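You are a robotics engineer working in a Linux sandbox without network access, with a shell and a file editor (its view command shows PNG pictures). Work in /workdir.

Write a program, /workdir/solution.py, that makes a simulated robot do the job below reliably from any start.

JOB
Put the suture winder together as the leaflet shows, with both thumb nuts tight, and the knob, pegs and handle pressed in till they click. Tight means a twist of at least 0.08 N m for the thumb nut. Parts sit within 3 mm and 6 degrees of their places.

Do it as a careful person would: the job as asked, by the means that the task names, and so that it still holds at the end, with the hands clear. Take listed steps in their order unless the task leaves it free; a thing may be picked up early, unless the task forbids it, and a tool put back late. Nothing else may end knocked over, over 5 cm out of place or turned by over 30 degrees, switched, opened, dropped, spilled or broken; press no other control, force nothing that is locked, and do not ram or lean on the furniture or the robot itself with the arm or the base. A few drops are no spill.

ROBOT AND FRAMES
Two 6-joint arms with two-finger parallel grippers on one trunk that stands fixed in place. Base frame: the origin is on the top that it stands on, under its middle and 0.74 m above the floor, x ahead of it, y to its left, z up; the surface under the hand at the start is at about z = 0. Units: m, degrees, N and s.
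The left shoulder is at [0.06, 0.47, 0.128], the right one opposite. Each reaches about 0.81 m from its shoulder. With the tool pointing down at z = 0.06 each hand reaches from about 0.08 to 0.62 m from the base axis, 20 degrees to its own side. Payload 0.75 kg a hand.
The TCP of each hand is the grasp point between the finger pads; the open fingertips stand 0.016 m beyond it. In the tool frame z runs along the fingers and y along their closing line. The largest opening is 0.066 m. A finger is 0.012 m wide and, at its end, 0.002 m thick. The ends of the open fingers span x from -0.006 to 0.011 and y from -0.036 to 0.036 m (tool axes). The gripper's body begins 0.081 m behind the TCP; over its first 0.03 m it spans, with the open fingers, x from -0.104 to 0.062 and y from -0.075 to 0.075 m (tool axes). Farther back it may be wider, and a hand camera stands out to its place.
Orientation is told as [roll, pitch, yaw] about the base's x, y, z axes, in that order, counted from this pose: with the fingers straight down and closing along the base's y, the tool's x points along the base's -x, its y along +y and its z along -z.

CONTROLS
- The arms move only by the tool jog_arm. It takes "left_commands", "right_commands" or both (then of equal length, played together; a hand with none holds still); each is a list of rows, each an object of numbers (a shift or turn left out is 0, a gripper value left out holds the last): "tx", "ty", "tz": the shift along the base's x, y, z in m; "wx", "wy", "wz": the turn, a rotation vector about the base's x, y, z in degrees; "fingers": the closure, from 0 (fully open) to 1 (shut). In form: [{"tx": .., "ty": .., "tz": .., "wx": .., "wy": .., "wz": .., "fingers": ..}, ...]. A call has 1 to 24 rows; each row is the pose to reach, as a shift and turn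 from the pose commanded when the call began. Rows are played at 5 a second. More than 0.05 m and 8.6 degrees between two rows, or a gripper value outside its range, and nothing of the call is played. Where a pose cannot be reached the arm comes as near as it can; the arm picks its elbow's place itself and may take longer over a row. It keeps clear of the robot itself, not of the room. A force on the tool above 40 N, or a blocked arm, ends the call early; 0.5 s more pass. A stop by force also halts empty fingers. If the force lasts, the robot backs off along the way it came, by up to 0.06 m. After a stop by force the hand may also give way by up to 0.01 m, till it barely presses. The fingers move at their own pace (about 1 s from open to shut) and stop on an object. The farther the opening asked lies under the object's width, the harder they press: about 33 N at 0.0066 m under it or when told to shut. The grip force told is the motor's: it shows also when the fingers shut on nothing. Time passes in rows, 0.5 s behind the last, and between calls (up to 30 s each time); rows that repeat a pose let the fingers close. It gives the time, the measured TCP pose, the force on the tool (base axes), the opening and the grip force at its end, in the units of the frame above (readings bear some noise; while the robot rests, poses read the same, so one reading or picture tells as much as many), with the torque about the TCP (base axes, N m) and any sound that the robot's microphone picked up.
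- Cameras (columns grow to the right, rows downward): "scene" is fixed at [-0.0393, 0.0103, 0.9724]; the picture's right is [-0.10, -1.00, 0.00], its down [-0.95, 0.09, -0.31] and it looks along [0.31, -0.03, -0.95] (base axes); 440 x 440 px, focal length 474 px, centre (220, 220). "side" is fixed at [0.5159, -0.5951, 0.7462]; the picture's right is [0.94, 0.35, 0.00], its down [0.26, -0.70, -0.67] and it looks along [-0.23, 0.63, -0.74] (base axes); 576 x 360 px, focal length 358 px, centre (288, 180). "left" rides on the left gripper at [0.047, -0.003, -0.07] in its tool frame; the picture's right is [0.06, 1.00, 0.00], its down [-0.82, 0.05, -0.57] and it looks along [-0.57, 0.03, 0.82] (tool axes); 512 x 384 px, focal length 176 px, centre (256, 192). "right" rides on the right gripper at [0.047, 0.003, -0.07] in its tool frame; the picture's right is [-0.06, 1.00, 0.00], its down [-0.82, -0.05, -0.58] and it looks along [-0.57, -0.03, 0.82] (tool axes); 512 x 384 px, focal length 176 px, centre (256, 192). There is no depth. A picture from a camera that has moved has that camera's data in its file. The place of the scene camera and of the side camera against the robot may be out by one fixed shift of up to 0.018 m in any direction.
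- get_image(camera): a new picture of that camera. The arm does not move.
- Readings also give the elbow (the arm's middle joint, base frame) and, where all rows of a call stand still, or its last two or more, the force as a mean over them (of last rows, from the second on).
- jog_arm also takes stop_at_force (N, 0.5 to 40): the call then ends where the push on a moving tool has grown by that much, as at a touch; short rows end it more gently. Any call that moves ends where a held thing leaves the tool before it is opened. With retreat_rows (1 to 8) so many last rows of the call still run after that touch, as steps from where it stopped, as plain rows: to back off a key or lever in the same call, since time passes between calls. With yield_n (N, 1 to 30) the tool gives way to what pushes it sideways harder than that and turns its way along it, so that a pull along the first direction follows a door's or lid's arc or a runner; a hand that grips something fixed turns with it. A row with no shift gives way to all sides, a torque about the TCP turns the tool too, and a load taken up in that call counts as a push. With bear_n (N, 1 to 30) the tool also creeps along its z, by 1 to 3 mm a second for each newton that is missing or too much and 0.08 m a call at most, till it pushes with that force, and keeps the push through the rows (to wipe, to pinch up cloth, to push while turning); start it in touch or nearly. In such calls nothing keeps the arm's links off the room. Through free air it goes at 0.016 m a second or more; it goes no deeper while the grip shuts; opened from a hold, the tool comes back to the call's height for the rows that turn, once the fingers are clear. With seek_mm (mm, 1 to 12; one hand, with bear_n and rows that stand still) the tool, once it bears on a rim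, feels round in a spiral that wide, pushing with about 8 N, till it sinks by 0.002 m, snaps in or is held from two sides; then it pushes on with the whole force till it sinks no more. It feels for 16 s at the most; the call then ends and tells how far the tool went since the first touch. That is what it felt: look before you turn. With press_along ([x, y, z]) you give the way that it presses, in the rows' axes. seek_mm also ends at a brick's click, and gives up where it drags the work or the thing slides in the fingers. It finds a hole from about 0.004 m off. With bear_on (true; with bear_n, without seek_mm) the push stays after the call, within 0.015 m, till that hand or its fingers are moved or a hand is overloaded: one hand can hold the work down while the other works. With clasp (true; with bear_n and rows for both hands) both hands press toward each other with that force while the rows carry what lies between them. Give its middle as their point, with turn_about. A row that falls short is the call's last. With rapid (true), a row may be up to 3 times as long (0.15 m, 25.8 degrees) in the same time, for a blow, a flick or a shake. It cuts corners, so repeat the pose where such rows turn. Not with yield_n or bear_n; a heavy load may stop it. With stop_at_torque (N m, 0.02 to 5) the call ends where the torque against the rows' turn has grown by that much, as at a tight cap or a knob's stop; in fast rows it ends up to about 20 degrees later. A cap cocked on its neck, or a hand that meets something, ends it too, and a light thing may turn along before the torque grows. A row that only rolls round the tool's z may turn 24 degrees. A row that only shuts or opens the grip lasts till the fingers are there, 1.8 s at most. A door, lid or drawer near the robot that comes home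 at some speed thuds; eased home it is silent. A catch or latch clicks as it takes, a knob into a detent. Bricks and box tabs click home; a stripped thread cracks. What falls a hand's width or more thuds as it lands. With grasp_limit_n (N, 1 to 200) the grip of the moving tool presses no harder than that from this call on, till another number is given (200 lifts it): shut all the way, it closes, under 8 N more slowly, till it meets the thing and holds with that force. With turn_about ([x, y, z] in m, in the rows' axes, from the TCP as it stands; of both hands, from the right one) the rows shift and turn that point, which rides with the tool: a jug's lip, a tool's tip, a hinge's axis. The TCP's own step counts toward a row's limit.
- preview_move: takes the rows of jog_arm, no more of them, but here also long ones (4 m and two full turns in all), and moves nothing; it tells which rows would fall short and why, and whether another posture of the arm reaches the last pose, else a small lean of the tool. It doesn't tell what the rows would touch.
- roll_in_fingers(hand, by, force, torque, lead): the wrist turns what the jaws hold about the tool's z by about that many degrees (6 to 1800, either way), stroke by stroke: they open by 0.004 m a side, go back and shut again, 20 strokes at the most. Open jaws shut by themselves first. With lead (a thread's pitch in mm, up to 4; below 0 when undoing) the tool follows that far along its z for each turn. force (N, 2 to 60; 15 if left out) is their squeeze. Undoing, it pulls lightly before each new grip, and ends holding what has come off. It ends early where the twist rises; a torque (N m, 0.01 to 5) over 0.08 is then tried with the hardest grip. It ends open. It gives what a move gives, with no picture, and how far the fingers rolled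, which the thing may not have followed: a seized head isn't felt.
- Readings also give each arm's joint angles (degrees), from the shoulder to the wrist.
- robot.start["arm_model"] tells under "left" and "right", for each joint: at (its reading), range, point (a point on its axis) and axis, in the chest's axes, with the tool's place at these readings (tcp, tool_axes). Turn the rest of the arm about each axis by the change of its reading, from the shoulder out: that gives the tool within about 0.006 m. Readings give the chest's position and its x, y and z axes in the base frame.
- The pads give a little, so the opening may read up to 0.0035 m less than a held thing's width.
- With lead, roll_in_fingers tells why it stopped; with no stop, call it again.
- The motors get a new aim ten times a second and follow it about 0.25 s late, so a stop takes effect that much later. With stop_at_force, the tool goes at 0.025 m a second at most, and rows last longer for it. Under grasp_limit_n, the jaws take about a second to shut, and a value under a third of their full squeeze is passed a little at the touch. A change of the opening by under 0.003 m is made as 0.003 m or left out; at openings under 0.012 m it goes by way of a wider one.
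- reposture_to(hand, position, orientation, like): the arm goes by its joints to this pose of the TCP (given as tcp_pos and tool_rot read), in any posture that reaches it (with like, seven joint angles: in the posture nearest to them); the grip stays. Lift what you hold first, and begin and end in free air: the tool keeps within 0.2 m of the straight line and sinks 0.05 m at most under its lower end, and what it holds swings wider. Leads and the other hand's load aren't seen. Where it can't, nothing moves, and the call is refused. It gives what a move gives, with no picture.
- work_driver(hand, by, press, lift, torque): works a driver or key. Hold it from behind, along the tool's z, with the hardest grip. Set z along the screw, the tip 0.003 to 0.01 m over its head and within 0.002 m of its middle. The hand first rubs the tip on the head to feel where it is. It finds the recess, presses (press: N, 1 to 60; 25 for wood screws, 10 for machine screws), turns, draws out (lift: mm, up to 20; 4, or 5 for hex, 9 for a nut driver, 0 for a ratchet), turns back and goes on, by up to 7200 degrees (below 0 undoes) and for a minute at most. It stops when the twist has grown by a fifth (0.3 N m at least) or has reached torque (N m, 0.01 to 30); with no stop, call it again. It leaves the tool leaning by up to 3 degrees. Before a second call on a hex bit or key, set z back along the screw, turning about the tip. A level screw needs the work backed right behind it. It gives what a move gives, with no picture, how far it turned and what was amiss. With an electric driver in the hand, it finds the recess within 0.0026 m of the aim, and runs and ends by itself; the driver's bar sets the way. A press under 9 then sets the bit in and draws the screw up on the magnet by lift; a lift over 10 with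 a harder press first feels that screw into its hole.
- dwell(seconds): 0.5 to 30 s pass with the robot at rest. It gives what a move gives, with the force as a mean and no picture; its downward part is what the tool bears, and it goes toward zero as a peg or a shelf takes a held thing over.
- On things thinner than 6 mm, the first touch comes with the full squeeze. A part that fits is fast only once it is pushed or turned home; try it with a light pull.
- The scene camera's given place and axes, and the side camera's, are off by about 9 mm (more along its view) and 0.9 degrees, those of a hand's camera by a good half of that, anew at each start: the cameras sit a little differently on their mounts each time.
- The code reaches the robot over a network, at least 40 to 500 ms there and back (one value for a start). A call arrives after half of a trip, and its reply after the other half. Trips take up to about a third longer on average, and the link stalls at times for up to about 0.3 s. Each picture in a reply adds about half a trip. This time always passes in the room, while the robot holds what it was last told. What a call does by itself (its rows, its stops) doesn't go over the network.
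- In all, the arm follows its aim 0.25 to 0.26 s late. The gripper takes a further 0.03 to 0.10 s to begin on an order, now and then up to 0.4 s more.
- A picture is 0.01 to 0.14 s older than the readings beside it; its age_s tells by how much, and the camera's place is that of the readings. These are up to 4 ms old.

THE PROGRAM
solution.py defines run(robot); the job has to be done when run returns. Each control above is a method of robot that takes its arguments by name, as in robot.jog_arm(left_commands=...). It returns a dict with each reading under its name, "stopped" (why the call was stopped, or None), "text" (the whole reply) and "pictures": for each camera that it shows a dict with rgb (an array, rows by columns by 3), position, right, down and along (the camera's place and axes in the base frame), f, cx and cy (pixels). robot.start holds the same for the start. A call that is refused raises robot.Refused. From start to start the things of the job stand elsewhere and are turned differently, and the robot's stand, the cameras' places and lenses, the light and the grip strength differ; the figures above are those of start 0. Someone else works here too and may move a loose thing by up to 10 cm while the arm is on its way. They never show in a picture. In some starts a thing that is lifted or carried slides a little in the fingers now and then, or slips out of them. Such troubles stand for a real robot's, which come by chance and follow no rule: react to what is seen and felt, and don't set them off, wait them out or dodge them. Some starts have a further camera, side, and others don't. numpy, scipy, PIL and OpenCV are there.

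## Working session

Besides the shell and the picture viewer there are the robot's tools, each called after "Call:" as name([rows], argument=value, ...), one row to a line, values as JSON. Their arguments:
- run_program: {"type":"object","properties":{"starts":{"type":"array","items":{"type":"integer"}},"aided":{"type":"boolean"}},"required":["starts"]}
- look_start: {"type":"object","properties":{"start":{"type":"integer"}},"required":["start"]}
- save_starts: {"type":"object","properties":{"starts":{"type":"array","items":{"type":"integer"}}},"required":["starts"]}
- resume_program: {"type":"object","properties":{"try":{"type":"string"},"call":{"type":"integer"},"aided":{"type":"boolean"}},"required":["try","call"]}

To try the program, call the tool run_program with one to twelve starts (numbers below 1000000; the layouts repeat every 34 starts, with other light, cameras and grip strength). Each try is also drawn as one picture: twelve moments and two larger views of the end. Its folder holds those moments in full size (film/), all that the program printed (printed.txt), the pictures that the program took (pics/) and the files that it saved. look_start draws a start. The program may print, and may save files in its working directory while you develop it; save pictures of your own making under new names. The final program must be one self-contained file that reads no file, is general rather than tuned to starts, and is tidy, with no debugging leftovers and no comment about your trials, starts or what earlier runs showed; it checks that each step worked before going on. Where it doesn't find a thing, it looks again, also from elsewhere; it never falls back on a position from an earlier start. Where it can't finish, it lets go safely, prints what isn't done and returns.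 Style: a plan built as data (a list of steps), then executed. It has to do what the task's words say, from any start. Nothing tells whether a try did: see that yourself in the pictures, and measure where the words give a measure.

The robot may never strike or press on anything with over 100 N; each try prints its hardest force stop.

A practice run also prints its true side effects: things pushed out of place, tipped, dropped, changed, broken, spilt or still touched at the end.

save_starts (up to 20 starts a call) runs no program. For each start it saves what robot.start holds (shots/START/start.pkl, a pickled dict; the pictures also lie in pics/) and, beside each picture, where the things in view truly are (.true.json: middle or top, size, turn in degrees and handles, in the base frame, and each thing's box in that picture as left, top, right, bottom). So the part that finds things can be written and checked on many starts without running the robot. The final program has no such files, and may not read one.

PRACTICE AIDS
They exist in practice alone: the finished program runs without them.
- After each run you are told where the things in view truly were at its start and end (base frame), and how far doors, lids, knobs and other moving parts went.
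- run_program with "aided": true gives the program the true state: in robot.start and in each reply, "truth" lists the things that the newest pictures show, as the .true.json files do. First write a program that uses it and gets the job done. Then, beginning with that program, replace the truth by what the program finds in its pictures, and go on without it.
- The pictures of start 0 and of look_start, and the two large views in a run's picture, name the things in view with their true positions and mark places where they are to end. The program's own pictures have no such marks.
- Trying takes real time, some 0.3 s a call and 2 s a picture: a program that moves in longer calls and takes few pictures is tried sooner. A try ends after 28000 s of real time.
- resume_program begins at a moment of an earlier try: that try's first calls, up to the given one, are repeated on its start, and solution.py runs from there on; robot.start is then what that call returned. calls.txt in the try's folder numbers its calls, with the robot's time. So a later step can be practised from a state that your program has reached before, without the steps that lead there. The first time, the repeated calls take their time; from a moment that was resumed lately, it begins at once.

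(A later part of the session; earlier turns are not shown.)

```bash
cd /workdir; ls; wc -l src/*.py
```

```text
dev
pics
runs
shots
solution.py
src
start0
tmp
tools
    30 src/a2_paint.py
   131 src/a_geom.py
   175 src/b_shape.py
   192 src/c_vision.py
   125 src/d_parts.py
   121 src/e_kin.py
   106 src/f_belief.py
   239 src/g_arm.py
   304 src/h2_find.py
   132 src/h3_eyes.py
   229 src/h_world.py
   115 src/i_grip.py
   514 src/j_skill.py
    46 src/k_plan.py
  2459 total
```

```bash
cd /workdir; cat src/a_geom.py src/a2_paint.py src/b_shape.py
```

```text
"""Assembles the suture winder with two soft arms, guided by the hand cameras."""
import functools
import itertools
from dataclasses import dataclass

import cv2
import numpy as np
from scipy.spatial import ConvexHull, cKDTree
from scipy.spatial.distance import cdist
from scipy.spatial.transform import Rotation

MM = 1e-3
DEG = np.pi / 180
EX, EY, EZ = np.eye(3)


# ---------------------------------------------------------------- rigid motions

def turn(vector):
    """Rotation matrix of a rotation vector (radians)."""
    return cv2.Rodrigues(np.asarray(vector, float).reshape(3, 1))[0]


def turn_vector(rotation):
    return Rotation.from_matrix(rotation).as_rotvec()


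def about(axis, angle):
    """Rotation matrices about a coordinate axis (0, 1 or 2), for one angle or an array of them."""
    out = np.zeros(np.shape(angle) + (3, 3))
    i, j = (axis + 1) % 3, (axis + 2) % 3
    out[..., axis, axis] = 1
    out[..., i, i] = out[..., j, j] = np.cos(angle)
    out[..., j, i] = np.sin(angle)
    out[..., i, j] = -np.sin(angle)
    return out


def rx(angle):
    return about(0, angle)


def ry(angle):
    return about(1, angle)


def rz(angle):
    return about(2, angle)


def pose(position=(0, 0, 0), rotation=np.eye(3)):
    out = np.zeros(np.broadcast_shapes(np.shape(position)[:-1], np.shape(rotation)[:-2]) + (4, 4))
    out[..., :3, :3], out[..., :3, 3], out[..., 3, 3] = rotation, position, 1
    return out


def at_mm(x, y, z, rotation=np.eye(3)):
    return pose(np.array([x, y, z]) * MM, rotation)


def inverse(frame):
    return pose(-frame[:3, :3].T @ frame[:3, 3], frame[:3, :3].T)


def carry(frame, points):
    if frame.ndim > 2:
        return points @ frame[..., :3, :3].swapaxes(-1, -2) + frame[..., None, :3, 3]
    return np.asarray(points) @ frame[:3, :3].T + frame[:3, 3]


def nudged(frame, six):
    """The frame shifted by six[:3] and turned about its own origin by six[3:]."""
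    return pose(frame[:3, 3] + six[:3], turn(six[3:]) @ frame[:3, :3])


def difference(frame, reference):
    """The shift and turn that nudge reference into frame."""
    return np.r_[frame[:3, 3] - reference[:3, 3], turn_vector(frame[:3, :3] @ reference[:3, :3].T)]


def shifted(frame, shift):
    return pose(frame[..., :3, 3] + shift, frame[..., :3, :3])


def norm(vector):
    return float(np.linalg.norm(vector))


def norm_of(vectors):
    return np.linalg.norm(vectors, axis=-1)


def unit(vector):
    return np.asarray(vector, float) / max(norm(vector), 1e-12)


def wrap(angle):
    return (angle + np.pi) % (2 * np.pi) - np.pi


def heading(vector):
    return float(np.arctan2(vector[1], vector[0]))


def angle_between(a, b):
    return float(np.arctan2(norm(np.cross(a, b)), np.dot(a, b)))


def align(a, b):
    """The least rotation that takes direction a to direction b."""
    axis = np.cross(a, b)
    if norm(axis) < 1e-9:
        axis = np.cross(a, EX if abs(a[0]) < 0.9 * norm(a) else EY)
    return turn(unit(axis) * angle_between(a, b))




def crossing(vector):
    """The matrix that takes the cross product with a vector."""
    return np.cross(np.eye(3), vector)


def both(rotation):
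    """Turns the shift and the turn of a nudge alike."""
    return np.kron(np.eye(2), rotation)


def spread_of(shift, tilt):
    """Covariance of a nudge from its spreads in mm and degrees, each one number or one for each axis."""
    return np.diag(np.r_[np.broadcast_to(shift, 3) * MM, np.broadcast_to(tilt, 3) * DEG] ** 2)


# ---------------------------------------------------------------- paints

# Mean and spread of (log brightness, log red/green, log blue/green), with the table's colour as the reference.
TABLE_COLOUR = np.array([140.0, 172.0, 155.0])
PAINTS = {
    "any": ((4.9, -0.05, 0.0), (0.5, 0.5, 0.5)),
    "mask": ((3.7, -0.04, -0.03), (0.4, 0.1, 0.1)),
    "finger": ((3.7, -0.06, -0.04), (0.33, 0.08, 0.08)),
    "table": ((4.9, -0.19, -0.1), (0.33, 0.05, 0.05)),
    "blue": ((4.35, -0.15, 0.3), (0.3, 0.07, 0.09)),
    "navy": ((3.95, -0.22, 0.35), (0.35, 0.09, 0.1)),
    "white": ((5.1, 0.0, -0.01), (0.3, 0.045, 0.05)),
    "paper": ((5.0, 0.0, -0.02), (0.35, 0.05, 0.06)),
    "red": ((4.25, 0.88, -0.12), (0.35, 0.2, 0.11)),
    "brass": ((4.25, 0.18, -0.9), (0.33, 0.12, 0.24)),
    "yellow": ((4.25, 0.0, -1.15), (0.42, 0.07, 0.28)),
    "wood": ((4.65, 0.22, -0.33), (0.33, 0.06, 0.08)),
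    "black": ((3.85, -0.02, -0.04), (0.38, 0.1, 0.13)),
    "steel": ((4.7, -0.03, -0.07), (0.42, 0.13, 0.16)),
    "print": ((4.75, -0.02, -0.05), (0.3, 0.07, 0.07)),
    "white hole": ((4.1, 0.02, -0.03), (0.4, 0.06, 0.07)),
    "red hole": ((3.1, 0.95, -0.05), (0.35, 0.22, 0.12)),
    "brass hole": ((3.4, 0.08, -0.92), (0.27, 0.13, 0.2)),
    "wood hole": ((3.6, 0.28, -0.42), (0.42, 0.09, 0.12)),
    "navy hole": ((3.3, -0.2, 0.2), (0.4, 0.12, 0.18)),
}
PAINT = {name: number for number, name in enumerate(PAINTS)}
PAINT_MEAN, PAINT_SPREAD = np.array(list(PAINTS.values())).swapaxes(0, 1)
# ---------------------------------------------------------------- solids and their outlines

LINE, CIRCLE, FLANK = range(3)


def hull(paint, points):
    """Convex solid through points (mm)."""
    return [("hull", paint, np.array(points, float) * MM)]


def box(paint, xs, ys, zs, rounding=0.0):
    corners = []
    for signs in itertools.product((0, 1), repeat=3):
        corner = np.array([span[s] for span, s in zip((xs, ys, zs), signs)], float)
        inward = rounding * (1 - 2 * np.array(signs))
        ways = np.vstack([np.eye(3), (1 - np.eye(3)) / np.sqrt(2)])
        corners += list(corner + inward * (1 - ways)) if rounding else [corner]
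    return hull(paint, corners)


def lathe(paint, profile, at=(0, 0, 0), axis=EZ):
    """Stack of cones through a profile of (radius, height) in mm."""
    at, axis = np.array(at, float), np.array(axis, float)
    return [("cone", paint, ((at + h0 * axis) * MM, axis, (h1 - h0) * MM, r0 * MM, r1 * MM))
            for (r0, h0), (r1, h1) in zip(profile, profile[1:]) if h1 > h0]


def disc(paint, radius, at, axis=EZ):
    """A round patch on a face, such as the mouth of a hole."""
    return lathe(paint, [(radius, 0), (radius, 0.03)], at, axis)


class Shape:
    """A union of convex solids that can be hit by rays and can list the edges a camera may see."""

    def __init__(self, solids):
        self.solids = solids
        planes, starts, hull_paints, cones, cone_paints, edges, extent = [], [], [], [], [], [], []
        for kind, paint, data in solids:
            paint = PAINT[paint]
            if kind == "hull":
                mesh = ConvexHull(data)
                starts.append(len(planes))
                planes += list(np.unique(mesh.equations.round(7), axis=0))
                hull_paints.append(paint)
                extent += list(data)
                edges += [(LINE, paint, 0, 0, *data[a], *data[b], *EX, *EY) for a, b in self.creases(mesh)]
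                continue
            foot, axis, length, r0, r1 = data
            head = foot + axis * length
            across = unit(np.cross(axis, EY if abs(axis[1]) < 0.9 else EX))
            frame = (*across, *np.cross(axis, across))
            cones.append((*foot, *axis, length, r0, (r1 - r0) / length))
            cone_paints.append(paint)
            extent += [end + s * r * np.sqrt(1 - axis.clip(-1, 1) ** 2) for end, r in ((foot, r0), (head, r1))
                       for s in (-1, 1)]
            edges.append((CIRCLE, paint, r1, r1, *head, *head, *frame))
            if length > 0.2 * MM:
                edges.append((CIRCLE, paint, r0, r0, *foot, *foot, *frame))
                edges += [(FLANK + side, paint, r0, r1, *foot, *head, *frame) for side in (0, 1)]
        self.planes, self.starts = np.array(planes, np.float32), starts
        self.cones = np.array(cones)
        self.paints = np.array(hull_paints + cone_paints)
        edges = np.array(edges)
        self.edges = edges[np.sort(np.unique(edges.round(7), axis=0, return_index=True)[1])]
        self.low, self.high = np.min(extent, 0), np.max(extent, 0)
        self.middle, self.radius = (self.low + self.high) / 2, norm(self.high - self.low) / 2

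    @staticmethod
    def creases(mesh):
        found = set()
        for face, corners in enumerate(mesh.simplices):
            for k, other in enumerate(mesh.neighbors[face]):
                if mesh.equations[face, :3] @ mesh.equations[other, :3] < 0.998:
                    found.add(tuple(sorted(np.delete(corners, k))))
        return sorted(found)

    @functools.cache
    def skin(self, spacing):
        """Points on the solids' faces, about `spacing` apart, and the paint of each."""
        points, paints = [], []
        for kind, paint, data in self.solids:
            if kind == "hull":
                found = []
                for a, b, c in data[ConvexHull(data).simplices]:
                    count = int(max(norm(a - b), norm(b - c), norm(c - a)) / spacing) + 2
                    u, v = np.mgrid[:count, :count].reshape(2, -1, 1) / (count - 1)
                    found.append((a + u * (b - a) + v * (c - a))[(u + v)[:, 0] < 1.001])
            else:
                foot, axis, length, r0, r1 = data
                corners, found = np.array([(0, 0), (r0, 0), (r1, length), (0, length)]), []
                for a, b in zip(corners, corners[1:]):
                    for radius, height in np.linspace(a, b, int(norm(b - a) / spacing) + 2):
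                        angles = np.linspace(0, 2 * np.pi, int(2 * np.pi * radius / spacing) + 2)
                        ring = rz(angles) @ [radius, 0, height]
                        found.append(foot + ring @ align(EZ, axis).T)
            points.append(np.vstack(found))
            paints += [PAINT[paint]] * len(points[-1])
        points = np.vstack(points)
        distinct = np.unique((points / (0.75 * spacing)).round(), axis=0, return_index=True)[1]
        return points[distinct], np.array(paints)[distinct]

    def hit(self, origin, rays):
        """Depth and paint where each ray from origin first meets the shape (depth inf for a miss)."""
        depths = []
        with np.errstate(all="ignore"):
            if self.starts:
                slope = rays.astype(np.float32) @ self.planes[:, :3].T
                cross = -(self.planes[:, :3] @ origin.astype(np.float32) + self.planes[:, 3]) / slope
                enter = np.maximum.reduceat(np.where(slope < 0, cross, 0), self.starts, axis=1)
                leave = np.minimum.reduceat(np.where(slope >= 0, cross, np.inf), self.starts, axis=1)
                depths.append(np.where((enter < leave) & (enter > 0), enter, np.inf))
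            if len(self.cones):
                start, axis = origin - self.cones[:, :3], self.cones[:, 3:6]
                length, r0, taper = self.cones[:, 6:].T
                height, climb = (start * axis).sum(1), rays @ axis.T
                radius, growth = r0 + taper * height, taper * climb
                a = (rays ** 2).sum(1)[:, None] - climb ** 2 - growth ** 2
                b = rays @ start.T - height * climb - radius * growth
                c = (start ** 2).sum(1) - height ** 2 - radius ** 2
                root = np.sqrt(b * b - a * c)
                first, second = (-b - root) / a, (-b + root) / a
                low, high = -height / climb, (length - height) / climb
                enter = np.maximum(np.minimum(low, high), np.where((a > 0) | (growth > 0), first, -np.inf))
                leave = np.minimum(np.maximum(low, high), np.where((a > 0) | (growth < 0), second, np.inf))
                depths.append(np.where((enter < leave) & (enter > 0), enter, np.inf))
        depths = np.hstack(depths)
        nearest = depths.argmin(1)
        return depths[np.arange(len(rays)), nearest], self.paints[nearest]

    def sample(self, eye, step):
        """Edge number, angle and run of points about `step` radians apart as seen from eye."""
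        kind, r0, r1 = self.edges[:, 0], self.edges[:, 2], self.edges[:, 3]
        foot, head, across, beside = np.split(self.edges[:, 4:], 4, axis=1)
        run, to_eye = head - foot, eye - foot
        length = np.linalg.norm(run, axis=1) + 1e-12
        along = (to_eye * run).sum(1) / length
        distance = np.linalg.norm(to_eye - run * (along / length).clip(0, 1)[:, None], axis=1)
        u, v = (to_eye * across).sum(1), (to_eye * beside).sum(1)
        grazing = (r0 + (r1 - r0) / length * along) / (np.hypot(u, v) + 1e-12)
        flank = np.arctan2(v, u) + np.where(kind == FLANK, 1, -1) * np.arccos(grazing.clip(-1, 1))
        count = np.where(kind == CIRCLE, np.maximum(12, 2 * np.pi * r0 / (step * distance)),
                         np.minimum(length / (step * distance) + 0.5, 70)).astype(int)
        count[(kind >= FLANK) & (abs(grazing) >= 1)] = 0
        edge = np.repeat(np.arange(len(count)), count)
        share = (np.arange(len(edge)) - np.repeat(np.cumsum(count) - count, count) + 0.5) / count[edge]
        return edge, np.where(kind[edge] == CIRCLE, 2 * np.pi * share, flank[edge]), share

    def points(self, edge, angle, share):
        """Places and tangents of sampled edge points."""
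        rows = self.edges[edge]
        r0, r1 = rows[:, 2:3], rows[:, 3:4]
        foot, head, across, beside = np.split(rows[:, 4:], 4, axis=1)
        cos, sin, share = np.cos(angle)[:, None], np.sin(angle)[:, None], share[:, None]
        radial = cos * across + sin * beside
        tangent = np.where(rows[:, :1] == CIRCLE, cos * beside - sin * across, head - foot + (r1 - r0) * radial)
        return foot + share * (head - foot) + (r0 + share * (r1 - r0)) * radial, tangent


class Balls:
    """Balls (x, y, z, radius) that hide whatever is behind them."""

    middle, radius = np.zeros(3), np.inf

    def __init__(self, balls):
        self.balls = balls

    def hit(self, origin, rays):
        middles, squares = self.balls[:, :3] - origin, (rays ** 2).sum(1)[:, None]
        along = rays @ middles.T
        inside = along ** 2 - squares * ((middles ** 2).sum(1) - self.balls[:, 3] ** 2)
        depth = np.where((inside > 0) & (along > 0), along / squares, np.inf).min(1)
        return depth, np.full(len(rays), PAINT["mask"])
```

```bash
cd /workdir; cat src/c_vision.py src/d_parts.py src/e_kin.py
```

```text
# ---------------------------------------------------------------- pictures and edges in them

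EDGE_NOISE = 0.3


def hue(rgb):
    """Log brightness and two log colour ratios: the ratios hardly change in a shadow."""
    logs = np.log(np.maximum(rgb, 0) + 10.0)
    return np.stack([logs.mean(-1), logs[..., 0] - logs[..., 1], logs[..., 2] - logs[..., 1]], -1)


def misfit(hues, paint):
    """Squared distance, in spreads, of hues from what a paint looks like."""
    return np.square((hues - PAINT_MEAN[paint]) / PAINT_SPREAD[paint]).sum(-1)


DISTINCT = misfit(PAINT_MEAN[:, None], np.arange(len(PAINTS))) > 1
DISTINCT = DISTINCT | DISTINCT.T
DISTINCT[PAINT["mask"]] = DISTINCT[:, PAINT["mask"]] = False


class Picture:
    def __init__(self, data):
        self.rgb = np.asarray(data["rgb"], np.float32)
        self.f, self.centre = float(data["f"]), np.array([data["cx"], data["cy"]]) - 0.5
        self.size = np.array(self.rgb.shape[1::-1])
        axes = np.array([data["right"], data["down"], data["along"]]).T
        self.told = pose(data["position"], Rotation.from_matrix(axes).as_matrix())
        self.smooth = cv2.GaussianBlur(self.rgb, (0, 0), 0.6)

    def balance(self, gains):
        self.smooth = self.smooth * np.float32(gains)

    def project(self, points):
        return points[..., :2] / np.maximum(points[..., 2:], 1e-3) * self.f + self.centre

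    def rays(self, pixels):
        flat = (np.asarray(pixels, float) - self.centre) / self.f
        return np.concatenate([flat, np.ones_like(flat[..., :1])], -1)

    def inside(self, pixels, margin):
        return ((pixels > margin) & (pixels < self.size - 1 - margin)).all(-1)

    def colours(self, pixels):
        pixels = pixels.astype(np.float32)
        return cv2.remap(self.smooth, pixels[..., 0], pixels[..., 1], cv2.INTER_CUBIC,
                         borderMode=cv2.BORDER_REPLICATE)


def cast(bodies, rays):
    """Depth and paint seen along rays; bodies are (shape, pose in the camera's frame)."""
    depth, paint = np.full(len(rays), np.inf), np.full(len(rays), PAINT["any"])
    lengths = np.linalg.norm(rays, axis=1)
    for shape, frame in bodies:
        middle = carry(frame, shape.middle)
        near = np.flatnonzero((np.linalg.norm(np.cross(rays, middle), axis=1) < shape.radius * lengths))
        if len(near):
            found, colour = shape.hit(inverse(frame)[:3, 3], rays[near] @ frame[:3, :3])
            first = found < depth[near]
            depth[near[first]], paint[near[first]] = found[first], colour[first]
    return depth, paint


class Outline:
    """Points on a body's visible edges between two paints, with the picture's edges found near each."""

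    CLEAR = 1.8

    def __init__(self, picture, shape, frame, bodies, reach, spacing=3.0):
        self.picture = picture
        self.key = shape.sample(inverse(frame)[:3, 3], spacing / picture.f)
        self.points, tangents = shape.points(*self.key)
        seen = carry(frame, self.points)
        self.pixels = picture.project(seen)
        tangents = tangents / np.linalg.norm(tangents, axis=1, keepdims=True)
        run = picture.project(seen + 1e-4 * tangents @ frame[:3, :3].T) - self.pixels
        self.normals = run[:, ::-1] * [1, -1] / (np.linalg.norm(run, axis=1, keepdims=True) + 1e-12)
        self.sides = np.zeros((len(seen), 2), int)
        self.keep((seen[:, 2] > 0.015) & picture.inside(self.pixels, 4))
        for offset in (0.15, self.CLEAR):
            probes = self.pixels[:, None] + np.array([-offset, offset])[:, None] * self.normals[:, None]
            depth, paint = (a.reshape(-1, 2) for a in cast(bodies, picture.rays(probes).reshape(-1, 3)))
            if offset < 1:
                own = shape.edges[self.key[0], 1:2] == paint
                gap = depth - carry(frame, self.points)[:, 2:]
                self.sides = paint
                self.keep(DISTINCT[tuple(paint.T)] & (own & (abs(gap) < 3 * MM)).any(1) & (gap > -3 * MM).all(1))
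            else:
                self.keep((paint == self.sides).all(1))
        self.found = self.search(reach) if len(self.points) else np.zeros((0, 3))

    def keep(self, chosen):
        self.key = tuple(part[chosen] for part in self.key)
        self.points, self.pixels = self.points[chosen], self.pixels[chosen]
        self.normals, self.sides = self.normals[chosen], self.sides[chosen]

    def search(self, reach):
        """Offsets along each normal of up to three edges with the right colours on both sides."""
        steps = np.arange(-np.ceil(reach) - 3, np.ceil(reach) + 3.1, 0.5)
        line = self.pixels[:, None] + steps[:, None] * self.normals[:, None]
        beside = 0.8 * self.normals[:, None, ::-1] * [1, -1]
        profile = sum(self.picture.colours(line + k * beside) for k in (-1, 0, 1)) / 3
        before, after = profile[:, :-8], profile[:, 8:]
        jump = np.linalg.norm(after - before, axis=2)
        slope = np.linalg.norm(profile[:, 5:-3] - profile[:, 3:-5], axis=2)
        first, second = self.sides[:, :1], self.sides[:, 1:]
        a, b = hue(before), hue(after)
        fit = np.maximum(misfit(a, first), misfit(b, second))
        swapped = misfit(a, second) + misfit(b, first) - misfit(a, first) - misfit(b, second)
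        good = (fit < 22) & (swapped > 2) & (jump > 0.1 * np.linalg.norm(before + after + 60, axis=2) / 2)
        left, middle, right = slope[:, :-2], slope[:, 1:-1], slope[:, 2:]
        score = np.where((middle > left) & (middle >= right) & good[:, 1:-1] & (middle > 0.2 * jump[:, 1:-1]),
                         middle * np.minimum(swapped[:, 1:-1], 30), 0)
        place = steps[5:-5] + 0.25 * (left - right) / np.minimum(left - 2 * middle + right, -1e-6)
        best = np.argsort(-score, axis=1)[:, :3]
        score, place = np.take_along_axis(score, best, 1), np.take_along_axis(place, best, 1)
        return np.where(score > 0.3 * score[:, :1] + 1e-9, place, 1e3)

    def offsets(self, frame):
        """How far along its normal each point lies, with the body at frame, from where it was sampled."""
        return ((self.picture.project(carry(frame, self.points)) - self.pixels) * self.normals).sum(1)

    def errors(self, offsets):
        gaps = offsets[:, None] - self.found
        return np.take_along_axis(gaps, abs(gaps).argmin(1)[:, None], 1)[:, 0]



    def slopes(self, frame):
        """Change of each offset with a nudge of the frame."""
        seen = carry(frame, self.points)
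        push = np.c_[self.normals, -(self.normals * seen[:, :2]).sum(1) / seen[:, 2]] * self.picture.f / seen[:, 2:]
        return np.c_[push, np.cross(seen - frame[:3, 3], push)]

    def weights(self):
        """Points on one edge share their error, so a long edge counts for less than its points."""
        return self.sharpness() / (1 + np.bincount(self.key[0])[self.key[0]] / 6) / EDGE_NOISE ** 2

    def sharpness(self):
        """Steel mirrors what is around it, so its edges say little."""
        return np.where((self.sides == PAINT["steel"]).any(1), 0.08, 1)


@dataclass
class Fit:
    frame: np.ndarray
    information: np.ndarray
    pull: np.ndarray
    points: int
    share: float
    plain_share: float


def fit(picture, shape, expected, covariance, others):
    """The pose near the expected one (camera axes) at which the shape's outline lies on the picture's edges."""
    values, vectors = np.linalg.eigh(covariance)
    spread = vectors * np.sqrt(values.clip(1e-14))
    guesses = np.random.default_rng(0).normal(size=(200, 6)) * np.linspace(0, 1.6, 200)[:, None]
    depth = max(norm(carry(expected, shape.middle)) - 0.5 * shape.radius, 0.06)
    blur = (norm(spread[:3]) + norm(spread[3:]) * (shape.radius + norm(shape.middle))) * picture.f / depth
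    reach, step, frame = float(np.clip(1.5 * blur, 3, 30)), np.zeros(6), expected
    for attempt in range(6):
        outline = Outline(picture, shape, frame, others + [(shape, frame)], reach)
        if len(outline.points) < 8:
            return Fit(expected, np.zeros((6, 6)), np.zeros(6), 0, 0, 0)
        slopes, weights = outline.slopes(frame) @ spread, outline.weights()

        def errors_at(steps):
            gaps = ((steps - step) @ slopes.T)[..., None] - outline.found
            return np.take_along_axis(gaps, abs(gaps).argmin(-1)[..., None], -1)[..., 0]

        def costs_at(steps, scale):
            return (weights * (1 - 1 / (1 + (errors_at(steps) / scale) ** 2))).sum(1) * 0.5 + (steps ** 2).sum(1)

        steps = guesses[np.argsort(costs_at(guesses, reach / 4))[:10]] if attempt == 0 else step[None]
        for scale in np.geomspace(max(reach / 3, 1), 0.6, 7):
            errors = errors_at(steps)
            trust = weights / (1 + (errors / scale) ** 2) ** 2
            normal = slopes.T @ (trust[..., None] * slopes) + np.eye(6)
            steps = steps - np.linalg.solve(normal, ((trust * errors) @ slopes + steps)[..., None])[..., 0]
        best = costs_at(steps, 0.7).argmin()
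        errors, trust, moved = errors_at(steps)[best], trust[best], abs(slopes @ (steps[best] - step)).max()
        step = steps[best]
        frame = nudged(expected, spread @ step)
        if reach <= 3 and moved < 1.5:
            break
        reach = float(np.clip(moved / 2, 3, max(3, reach * 0.7)))
    slopes = outline.slopes(frame)
    information = slopes.T @ (trust[:, None] * slopes)
    pull = information @ spread @ step - slopes.T @ (trust * errors)
    close = abs(errors) < 0.8
    return Fit(frame, information, pull, len(errors), np.average(close, weights=outline.sharpness()), close.mean())


# ---------------------------------------------------------------- what the things look like (mm)

PLATE_TOP = 14.2
STUDS = ((30.3, -35.1), (92.85, 11.75))
POST = (-88.0, -58.3)
CHEEKS = (-88.0, 25.0, 67.0)
CHEEK_FACE = 18.6
BLOCK_HOLES = (-45.0, 0.0, 45.0)
PEG_CIRCLE, HANDLE_CIRCLE = 29.0, 26.0


def base_solids():
    x, y, z = CHEEKS
    solids = box("blue", (-145, 145), (-82.5, 82.5), (0, PLATE_TOP), 3)
    solids += box("white", (-35.1, 55.5), (49.9, 66.2), (PLATE_TOP, PLATE_TOP + 0.2))
    for stud in STUDS:
        solids += lathe("brass", [(9, PLATE_TOP), (9, 18)], (*stud, 0))
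        solids += lathe("steel", [(3.95, 18), (3.95, 45.6), (3, 45.6), (3, 56.7), (2, 57.7)], (*stud, 0))
    solids += lathe("navy", [(7, PLATE_TOP), (7, 52)], (*POST, 0)) + disc("white", 7, (*POST, 52))
    solids += lathe("steel", [(2.9, 52), (2.9, 77), (1.9, 78)], (*POST, 0))
    for side in (-1, 1):
        faces = (x + side * 12.45, x + side * CHEEK_FACE)
        solids += hull("navy", [(face, y + end * half, height) for face in faces for end in (-1, 1)
                                for half, height in ((20, PLATE_TOP), (20, 70), (11, 80))])
        solids += disc("navy hole", 4.4, (faces[0], y, z), -side * EX)
        solids += disc("navy hole", 4.4, (faces[1], y, z), side * EX)
        solids += box("black", (x - 12.45, x + 12.45), sorted((y + side * 25.5, y + side * 32.8)), (PLATE_TOP, 23.2))
    return solids


def rest_solids():
    solids = box("wood", (-85, 85), (-85, 85), (0, 9.8), 1.5) + box("wood", (-3, 1), (-62.5, -37.5), (9.8, 18))
    for side in (-1, 1):
        solids += box("wood", sorted((side * 12.8, side * 20.2)), (0, 80), (9.8, 33.8))
        for xs, y, top in (((-61, -43), -50, 17.2), ((40, 57), -49.5, 15)):
            solids += box("wood", xs, sorted((y + side * 10.8, y + side * 14.9)), (9.8, top))
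    return solids


def block_solids():
    corners = [(sx * x, sy * y, z) for x, y in ((67.5, 17), (66.6, 19.1), (64.5, 20))
               for sx in (-1, 1) for sy in (-1, 1) for z in (0, 18)]
    return hull("wood", corners) + [solid for x in BLOCK_HOLES for solid in disc("wood hole", 4.3, (x, 0, 18))]


def leaflet_solids():
    """A tent card with three dark pictures; the rest of its print is masked."""
    def patch(paint, corners, proud):
        return hull(paint, [(x, 0.578 * z - 97 - proud + y, z) for x, z in corners for y in (0, 1)])

    def oblong(xs, zs):
        return list(itertools.product(xs, zs))

    return (patch("paper", oblong((-210, 210), (2, 265)), 0)
            + hull("mask", [(x, y, z) for x in (-205, 205) for y, z in ((-85, 0), (96, 0), (58, 258))])
            + patch("mask", oblong((-202, 202), (80, 261)), 0.3) + patch("mask", oblong((-135, -60), (28, 80)), 0.9)
            + patch("blue", [(-195, 187), (-180, 206), (-103, 193), (-112, 171)], 0.6)
            + patch("blue", [(-163, 37), (-138, 60), (-37, 43), (-54, 19)], 0.6)
            + patch("blue", oblong((41, 162), (15, 73)), 0.6) + patch("mask", oblong((95, 158), (17, 64)), 0.9))


def reel_solids():
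    solids = lathe("yellow", [(38.6, 3), (38.6, 18)])
    for side in (-1, 1):
        middle, axis = np.array([0, 0, 10.5]), side * EZ
        solids += lathe("black", [(43.6, 7.5), (44.4, 8.3), (44.4, 9.65), (43.6, 10.45)], middle, axis)
        solids += disc("print", 38.4, middle + 10.45 * axis, axis) + disc("mask", 13, middle + 10.48 * axis, axis)
    return solids


def bored(paint, radius, height):
    return disc(paint, radius, (0, 0, height)) + disc(paint, radius, (0, 0, 0), -EZ)


def wheel_solids(paint, rim, holes, hole_radius):
    """A disc with the given profile of its rim, a hub, and holes."""
    solids = lathe(paint, rim + [(12.8, 13), (12.8, 27), (12, 28)]) + bored(paint + " hole", 4.1, 28)
    return solids + [solid for x in holes for solid in disc(paint + " hole", hole_radius, (x, 0, 13))]


# A part's z is its axis: it goes into its place with the end at z = 0 first.
SHAPES = {name: Shape(solids) for name, solids in {
    "table": box("table", (-800, 1000), (-900, 900), (-10, 0)),
    "base": base_solids(),
    "rest": rest_solids(),
    "block": block_solids(),
    "leaflet": leaflet_solids(),
    "reel": reel_solids(),
    "axle": (lathe("steel", [(1.5, 0), (3.9, 3), (3.9, 53)])
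             + lathe("black", [(11.3, 53), (12, 53.7), (12, 68.3), (11.3, 69)])),
    "knob": lathe("red", [(11.3, 0), (12, 0.7), (12, 15.7), (9.7, 18)]) + disc("red hole", 4.2, (0, 0, 0), -EZ),
    "roller": (lathe("white", [(11.5, 0), (12, 0.5), (12, 6.5), (10, 10), (12, 13.5), (12, 19.5), (11.5, 20)])
               + bored("white hole", 3.25, 20)),
    "winding wheel": wheel_solids("white", [(40, 0), (41, 1), (41, 12), (40, 13)], (-PEG_CIRCLE, PEG_CIRCLE), 3.75),
    "crank wheel": (wheel_solids("red", [(35, 0), (35.9, 1), (35.9, 2.5), (35, 2.5), (35, 10.5), (35.9, 10.5),
                                         (35.9, 12), (35, 13)], (HANDLE_CIRCLE,), 3.25)
                    + lathe("black", [(35.6, 2.5), (35.6, 10.5)])),
    "nut": lathe("brass", [(10.2, 0), (11, 0.8), (11, 11.2), (10.2, 12)]) + bored("any", 3.1, 12),
    "peg": lathe("steel", [(2.9, 0), (3.5, 0.6), (3.5, 61.4), (2.9, 62)]),
    "handle": (lathe("steel", [(2.4, 0), (3, 0.6), (3, 11.5)])
               + lathe("black", [(5.8, 11.5), (7.6, 16), (7.6, 42.3), (5.9, 44)])),
}.items()}


# ---------------------------------------------------------------- the gripper (tool axes)

FULL_OPENING = 0.066
FINGERTIP = np.array([3.0, 0, 16.0]) * MM


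def finger_solids(side, opening=0.0):
    """One finger: its sharp end, and a mask for the rest."""
    tip = [(x, y, 16) for x in (-1.9, 8) for y in (0.16, 1.95)]
    waist = [(x, y, -25.9) for x in (-16.9, 16.4) for y in (4.25, 20.3)]
    root = [(x, y, -24) for x in (-17.5, 17) for y in (3, 21)]
    root += [(x, y, z) for x, z in ((-32, -60), (28.5, -42), (30.5, -72)) for y in (6, 26)]
    return [solid for paint, points in (("finger", tip + waist), ("mask", root))
            for solid in hull(paint, np.add(points, (0, opening / 2 / MM, 0)) * (1, side, 1))]


@functools.lru_cache(64)
def fingers_at(opening):
    return Shape(finger_solids(1, opening) + finger_solids(-1, opening))


# ---------------------------------------------------------------- the arms' links and joints

SIDES = {"left": 1, "right": -1}
SHOULDERS = {hand: np.array([0.06, 0.47 * side, 0.1282]) for hand, side in SIDES.items()}
UPPER_ARM, FOREARM, WRIST = np.array([0.06, 0, 0.3]), 0.3, 0.2
JOINT_AXES = (2, 1, 1, 2, 1, 2)
LOWEST = np.radians([-170, -60, 24, -150, 14, -168])
HIGHEST = np.radians([170, 68, 160, 150, 121, 168])
TOOL_DOWN = np.diag([-1.0, 1.0, -1.0])


def chain(hand, joints):
    """Points on the six joint axes, the axes, and the tool's pose; joints may be a stack of postures."""
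    joints = np.asarray(joints)
    point, rotation = np.broadcast_to(SHOULDERS[hand], joints.shape[:-1] + (3,)), np.eye(3)
    points, axes = [], []
    for k, (axis, link) in enumerate(zip(JOINT_AXES, (0 * EZ, UPPER_ARM, 0 * EZ, FOREARM * EZ, 0 * EZ, WRIST * EZ))):
        rotation = rotation @ about(axis, joints[..., k])
        points.append(point)
        axes.append(rotation[..., axis])
        point = point + rotation @ link
    return np.stack(points, -2), np.stack(axes, -2), pose(point, rotation)


def forward(hand, joints):
    return chain(hand, joints)[2]


def jacobian(hand, joints, point=None):
    """Velocity of a point that rides with the tool, and the tool's turn, for each joint's turn."""
    points, axes, tool = chain(hand, joints)
    return np.vstack([np.cross(axes, (tool[:3, 3] if point is None else point) - points).T, axes.T])


def backward(hand, tool):
    """The elbow-up posture for a tool pose, or for a stack of them; NaN beyond the arm's reach."""
    wrist = tool[..., :3, 3] - WRIST * tool[..., :3, 2] - SHOULDERS[hand]
    upper, bend = norm(UPPER_ARM), np.arctan2(UPPER_ARM[0], UPPER_ARM[2])
    span = np.linalg.norm(wrist, axis=-1)
    waist = np.arctan2(wrist[..., 1], wrist[..., 0])
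    with np.errstate(invalid="ignore"):
        shoulder = (np.arccos(wrist[..., 2] / span) - bend
                    - np.arccos((upper ** 2 + span ** 2 - FOREARM ** 2) / (2 * upper * span)))
        elbow = np.pi + bend - np.arccos((upper ** 2 + FOREARM ** 2 - span ** 2) / (2 * upper * FOREARM))
    left = (rz(waist) @ ry(shoulder + elbow)).swapaxes(-1, -2) @ tool[..., :3, :3]
    return np.stack([waist, shoulder, elbow, np.arctan2(left[..., 1, 2], left[..., 0, 2]),
                     np.arccos(left[..., 2, 2].clip(-1, 1)), np.arctan2(left[..., 2, 1], -left[..., 2, 0])], -1)


def leeway(joints):
    """How far (radians) a posture is from the nearest joint limit; negative if it can't be taken."""
    return np.nan_to_num(np.minimum(joints - LOWEST, HIGHEST - joints).min(-1), nan=-1)


def filled(radius, xs, ys, zs):
    """Balls (x, y, z, radius in m) that fill a box given in mm."""
    spans = [np.linspace(low + 0.7 * radius, high - 0.7 * radius, max(1, round((high - low) / radius)))
             for low, high in (xs, ys, zs)]
    return np.array([(*middle, radius) for middle in itertools.product(*spans)]) * MM


def finger_balls():
    tip = Shape(finger_solids(1)[:1]).skin(3.5 * MM)[0]
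    tip = tip[(tip[:, 2] > 0) | (np.arange(len(tip)) % 3 == 0)]
    return np.vstack([np.c_[tip, (FINGERTIP[2] - tip[:, 2]) / 20], filled(12, (-26, 26), (5, 25), (-81, -28))])


FINGER_BALLS = finger_balls()
BODY_BALLS = np.vstack([filled(20, (-26, 26), (-78, 78), (-118, -77)), filled(20, (-108, -30), (-28, 28), (-135, -77)),
                        filled(16, (30, 66), (-18, 18), (-95, -55)), filled(32, (-40, 40), (-36, 36), (-215, -111))])


def hand_balls(opening):
    finger = FINGER_BALLS + [0, opening / 2, 0, 0]
    return np.vstack([finger, finger * [1, -1, 1, 1], BODY_BALLS])


UPPER_ARM_BALLS = np.array([(0, 0, z, 36) for z in range(90, 270, 30)] + [(0, y, 292, 22) for y in (-36, 0, 36)]
                           + [(60, 0, 300, 58)]) * MM


def arm_balls(hand, joints, in_hand):
    """Middles and radii of balls that cover the arm and the given balls (tool axes) in its hand."""
    points, _, tool = chain(hand, joints)
    upper = pose(points[..., 1, :], rz(joints[..., 0]) @ ry(joints[..., 1]))
    elbow, wrist = points[..., 2:3, :], points[..., 4:5, :]
    forearm = elbow + np.linspace(0, 1, 9)[1:, None] * (wrist - elbow)
    middles = np.concatenate([carry(tool, in_hand[:, :3]), carry(upper, UPPER_ARM_BALLS[:, :3]), forearm], -2)
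    return middles, np.r_[in_hand[:, 3], UPPER_ARM_BALLS[:, 3], np.full(8, 0.045)]


class Obstacles:
    """Surface points of things and, as balls, the fixtures and the other arm."""

    FIXTURES = np.array([(0, 0, z, 0.06 if z < 0.1 else 0.045) for z in np.arange(0.02, 0.8, 0.03)])
    FEET = np.array([(x + dx, y, z, radius) for x, y, _ in SHOULDERS.values()
                     for dx, z, radius in ((0, -0.16, 0.2), (0, 0.06, 0.075), (0, 0.12, 0.075), (-0.14, 0, 0.08))])
    WALLS = np.array([(-0.36, -0.568), (0.715, 0.568)])

    def __init__(self, points, other_arm=np.zeros((0, 4))):
        sparse = points[np.unique((points / 0.008).round() @ [1e6, 1e3, 1], return_index=True)[1]]
        self.fine, self.coarse = (cKDTree(p, balanced_tree=False, compact_nodes=False) for p in (points, sparse))
        self.balls = np.vstack([self.FIXTURES, other_arm])

    def gaps(self, middles, radii, far=0.02):
        """The least gap, up to `far`, between each set of balls and anything else."""
        big = radii > 0.011
        walls = np.minimum(middles[..., :2] - self.WALLS[0], self.WALLS[1] - middles[..., :2]).min(-1)
        near = np.minimum(middles[..., 2], radii + 4 * (walls - radii))
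        for tree, own in ((self.fine, ~big), (self.coarse, big & (radii < 0.025)), (self.coarse, radii >= 0.025)):
            if own.any():
                found = tree.query(middles[..., own, :], distance_upper_bound=radii[own].max() + far)[0]
                near[..., own] = np.minimum(near[..., own], found)
        gaps = np.minimum((near - radii).min(-1), far)
        some = big | (np.arange(len(radii)) % 16 == 0)
        for balls, own in ((self.balls, some), (self.FEET, some & (radii < 0.035))):
            apart = cdist(middles[..., own, :].reshape(-1, 3), balls[:, :3]) - balls[:, 3]
            gaps = np.minimum(gaps, (apart.min(1).reshape(*np.shape(gaps), -1) - radii[own]).min(-1))
        return gaps
```

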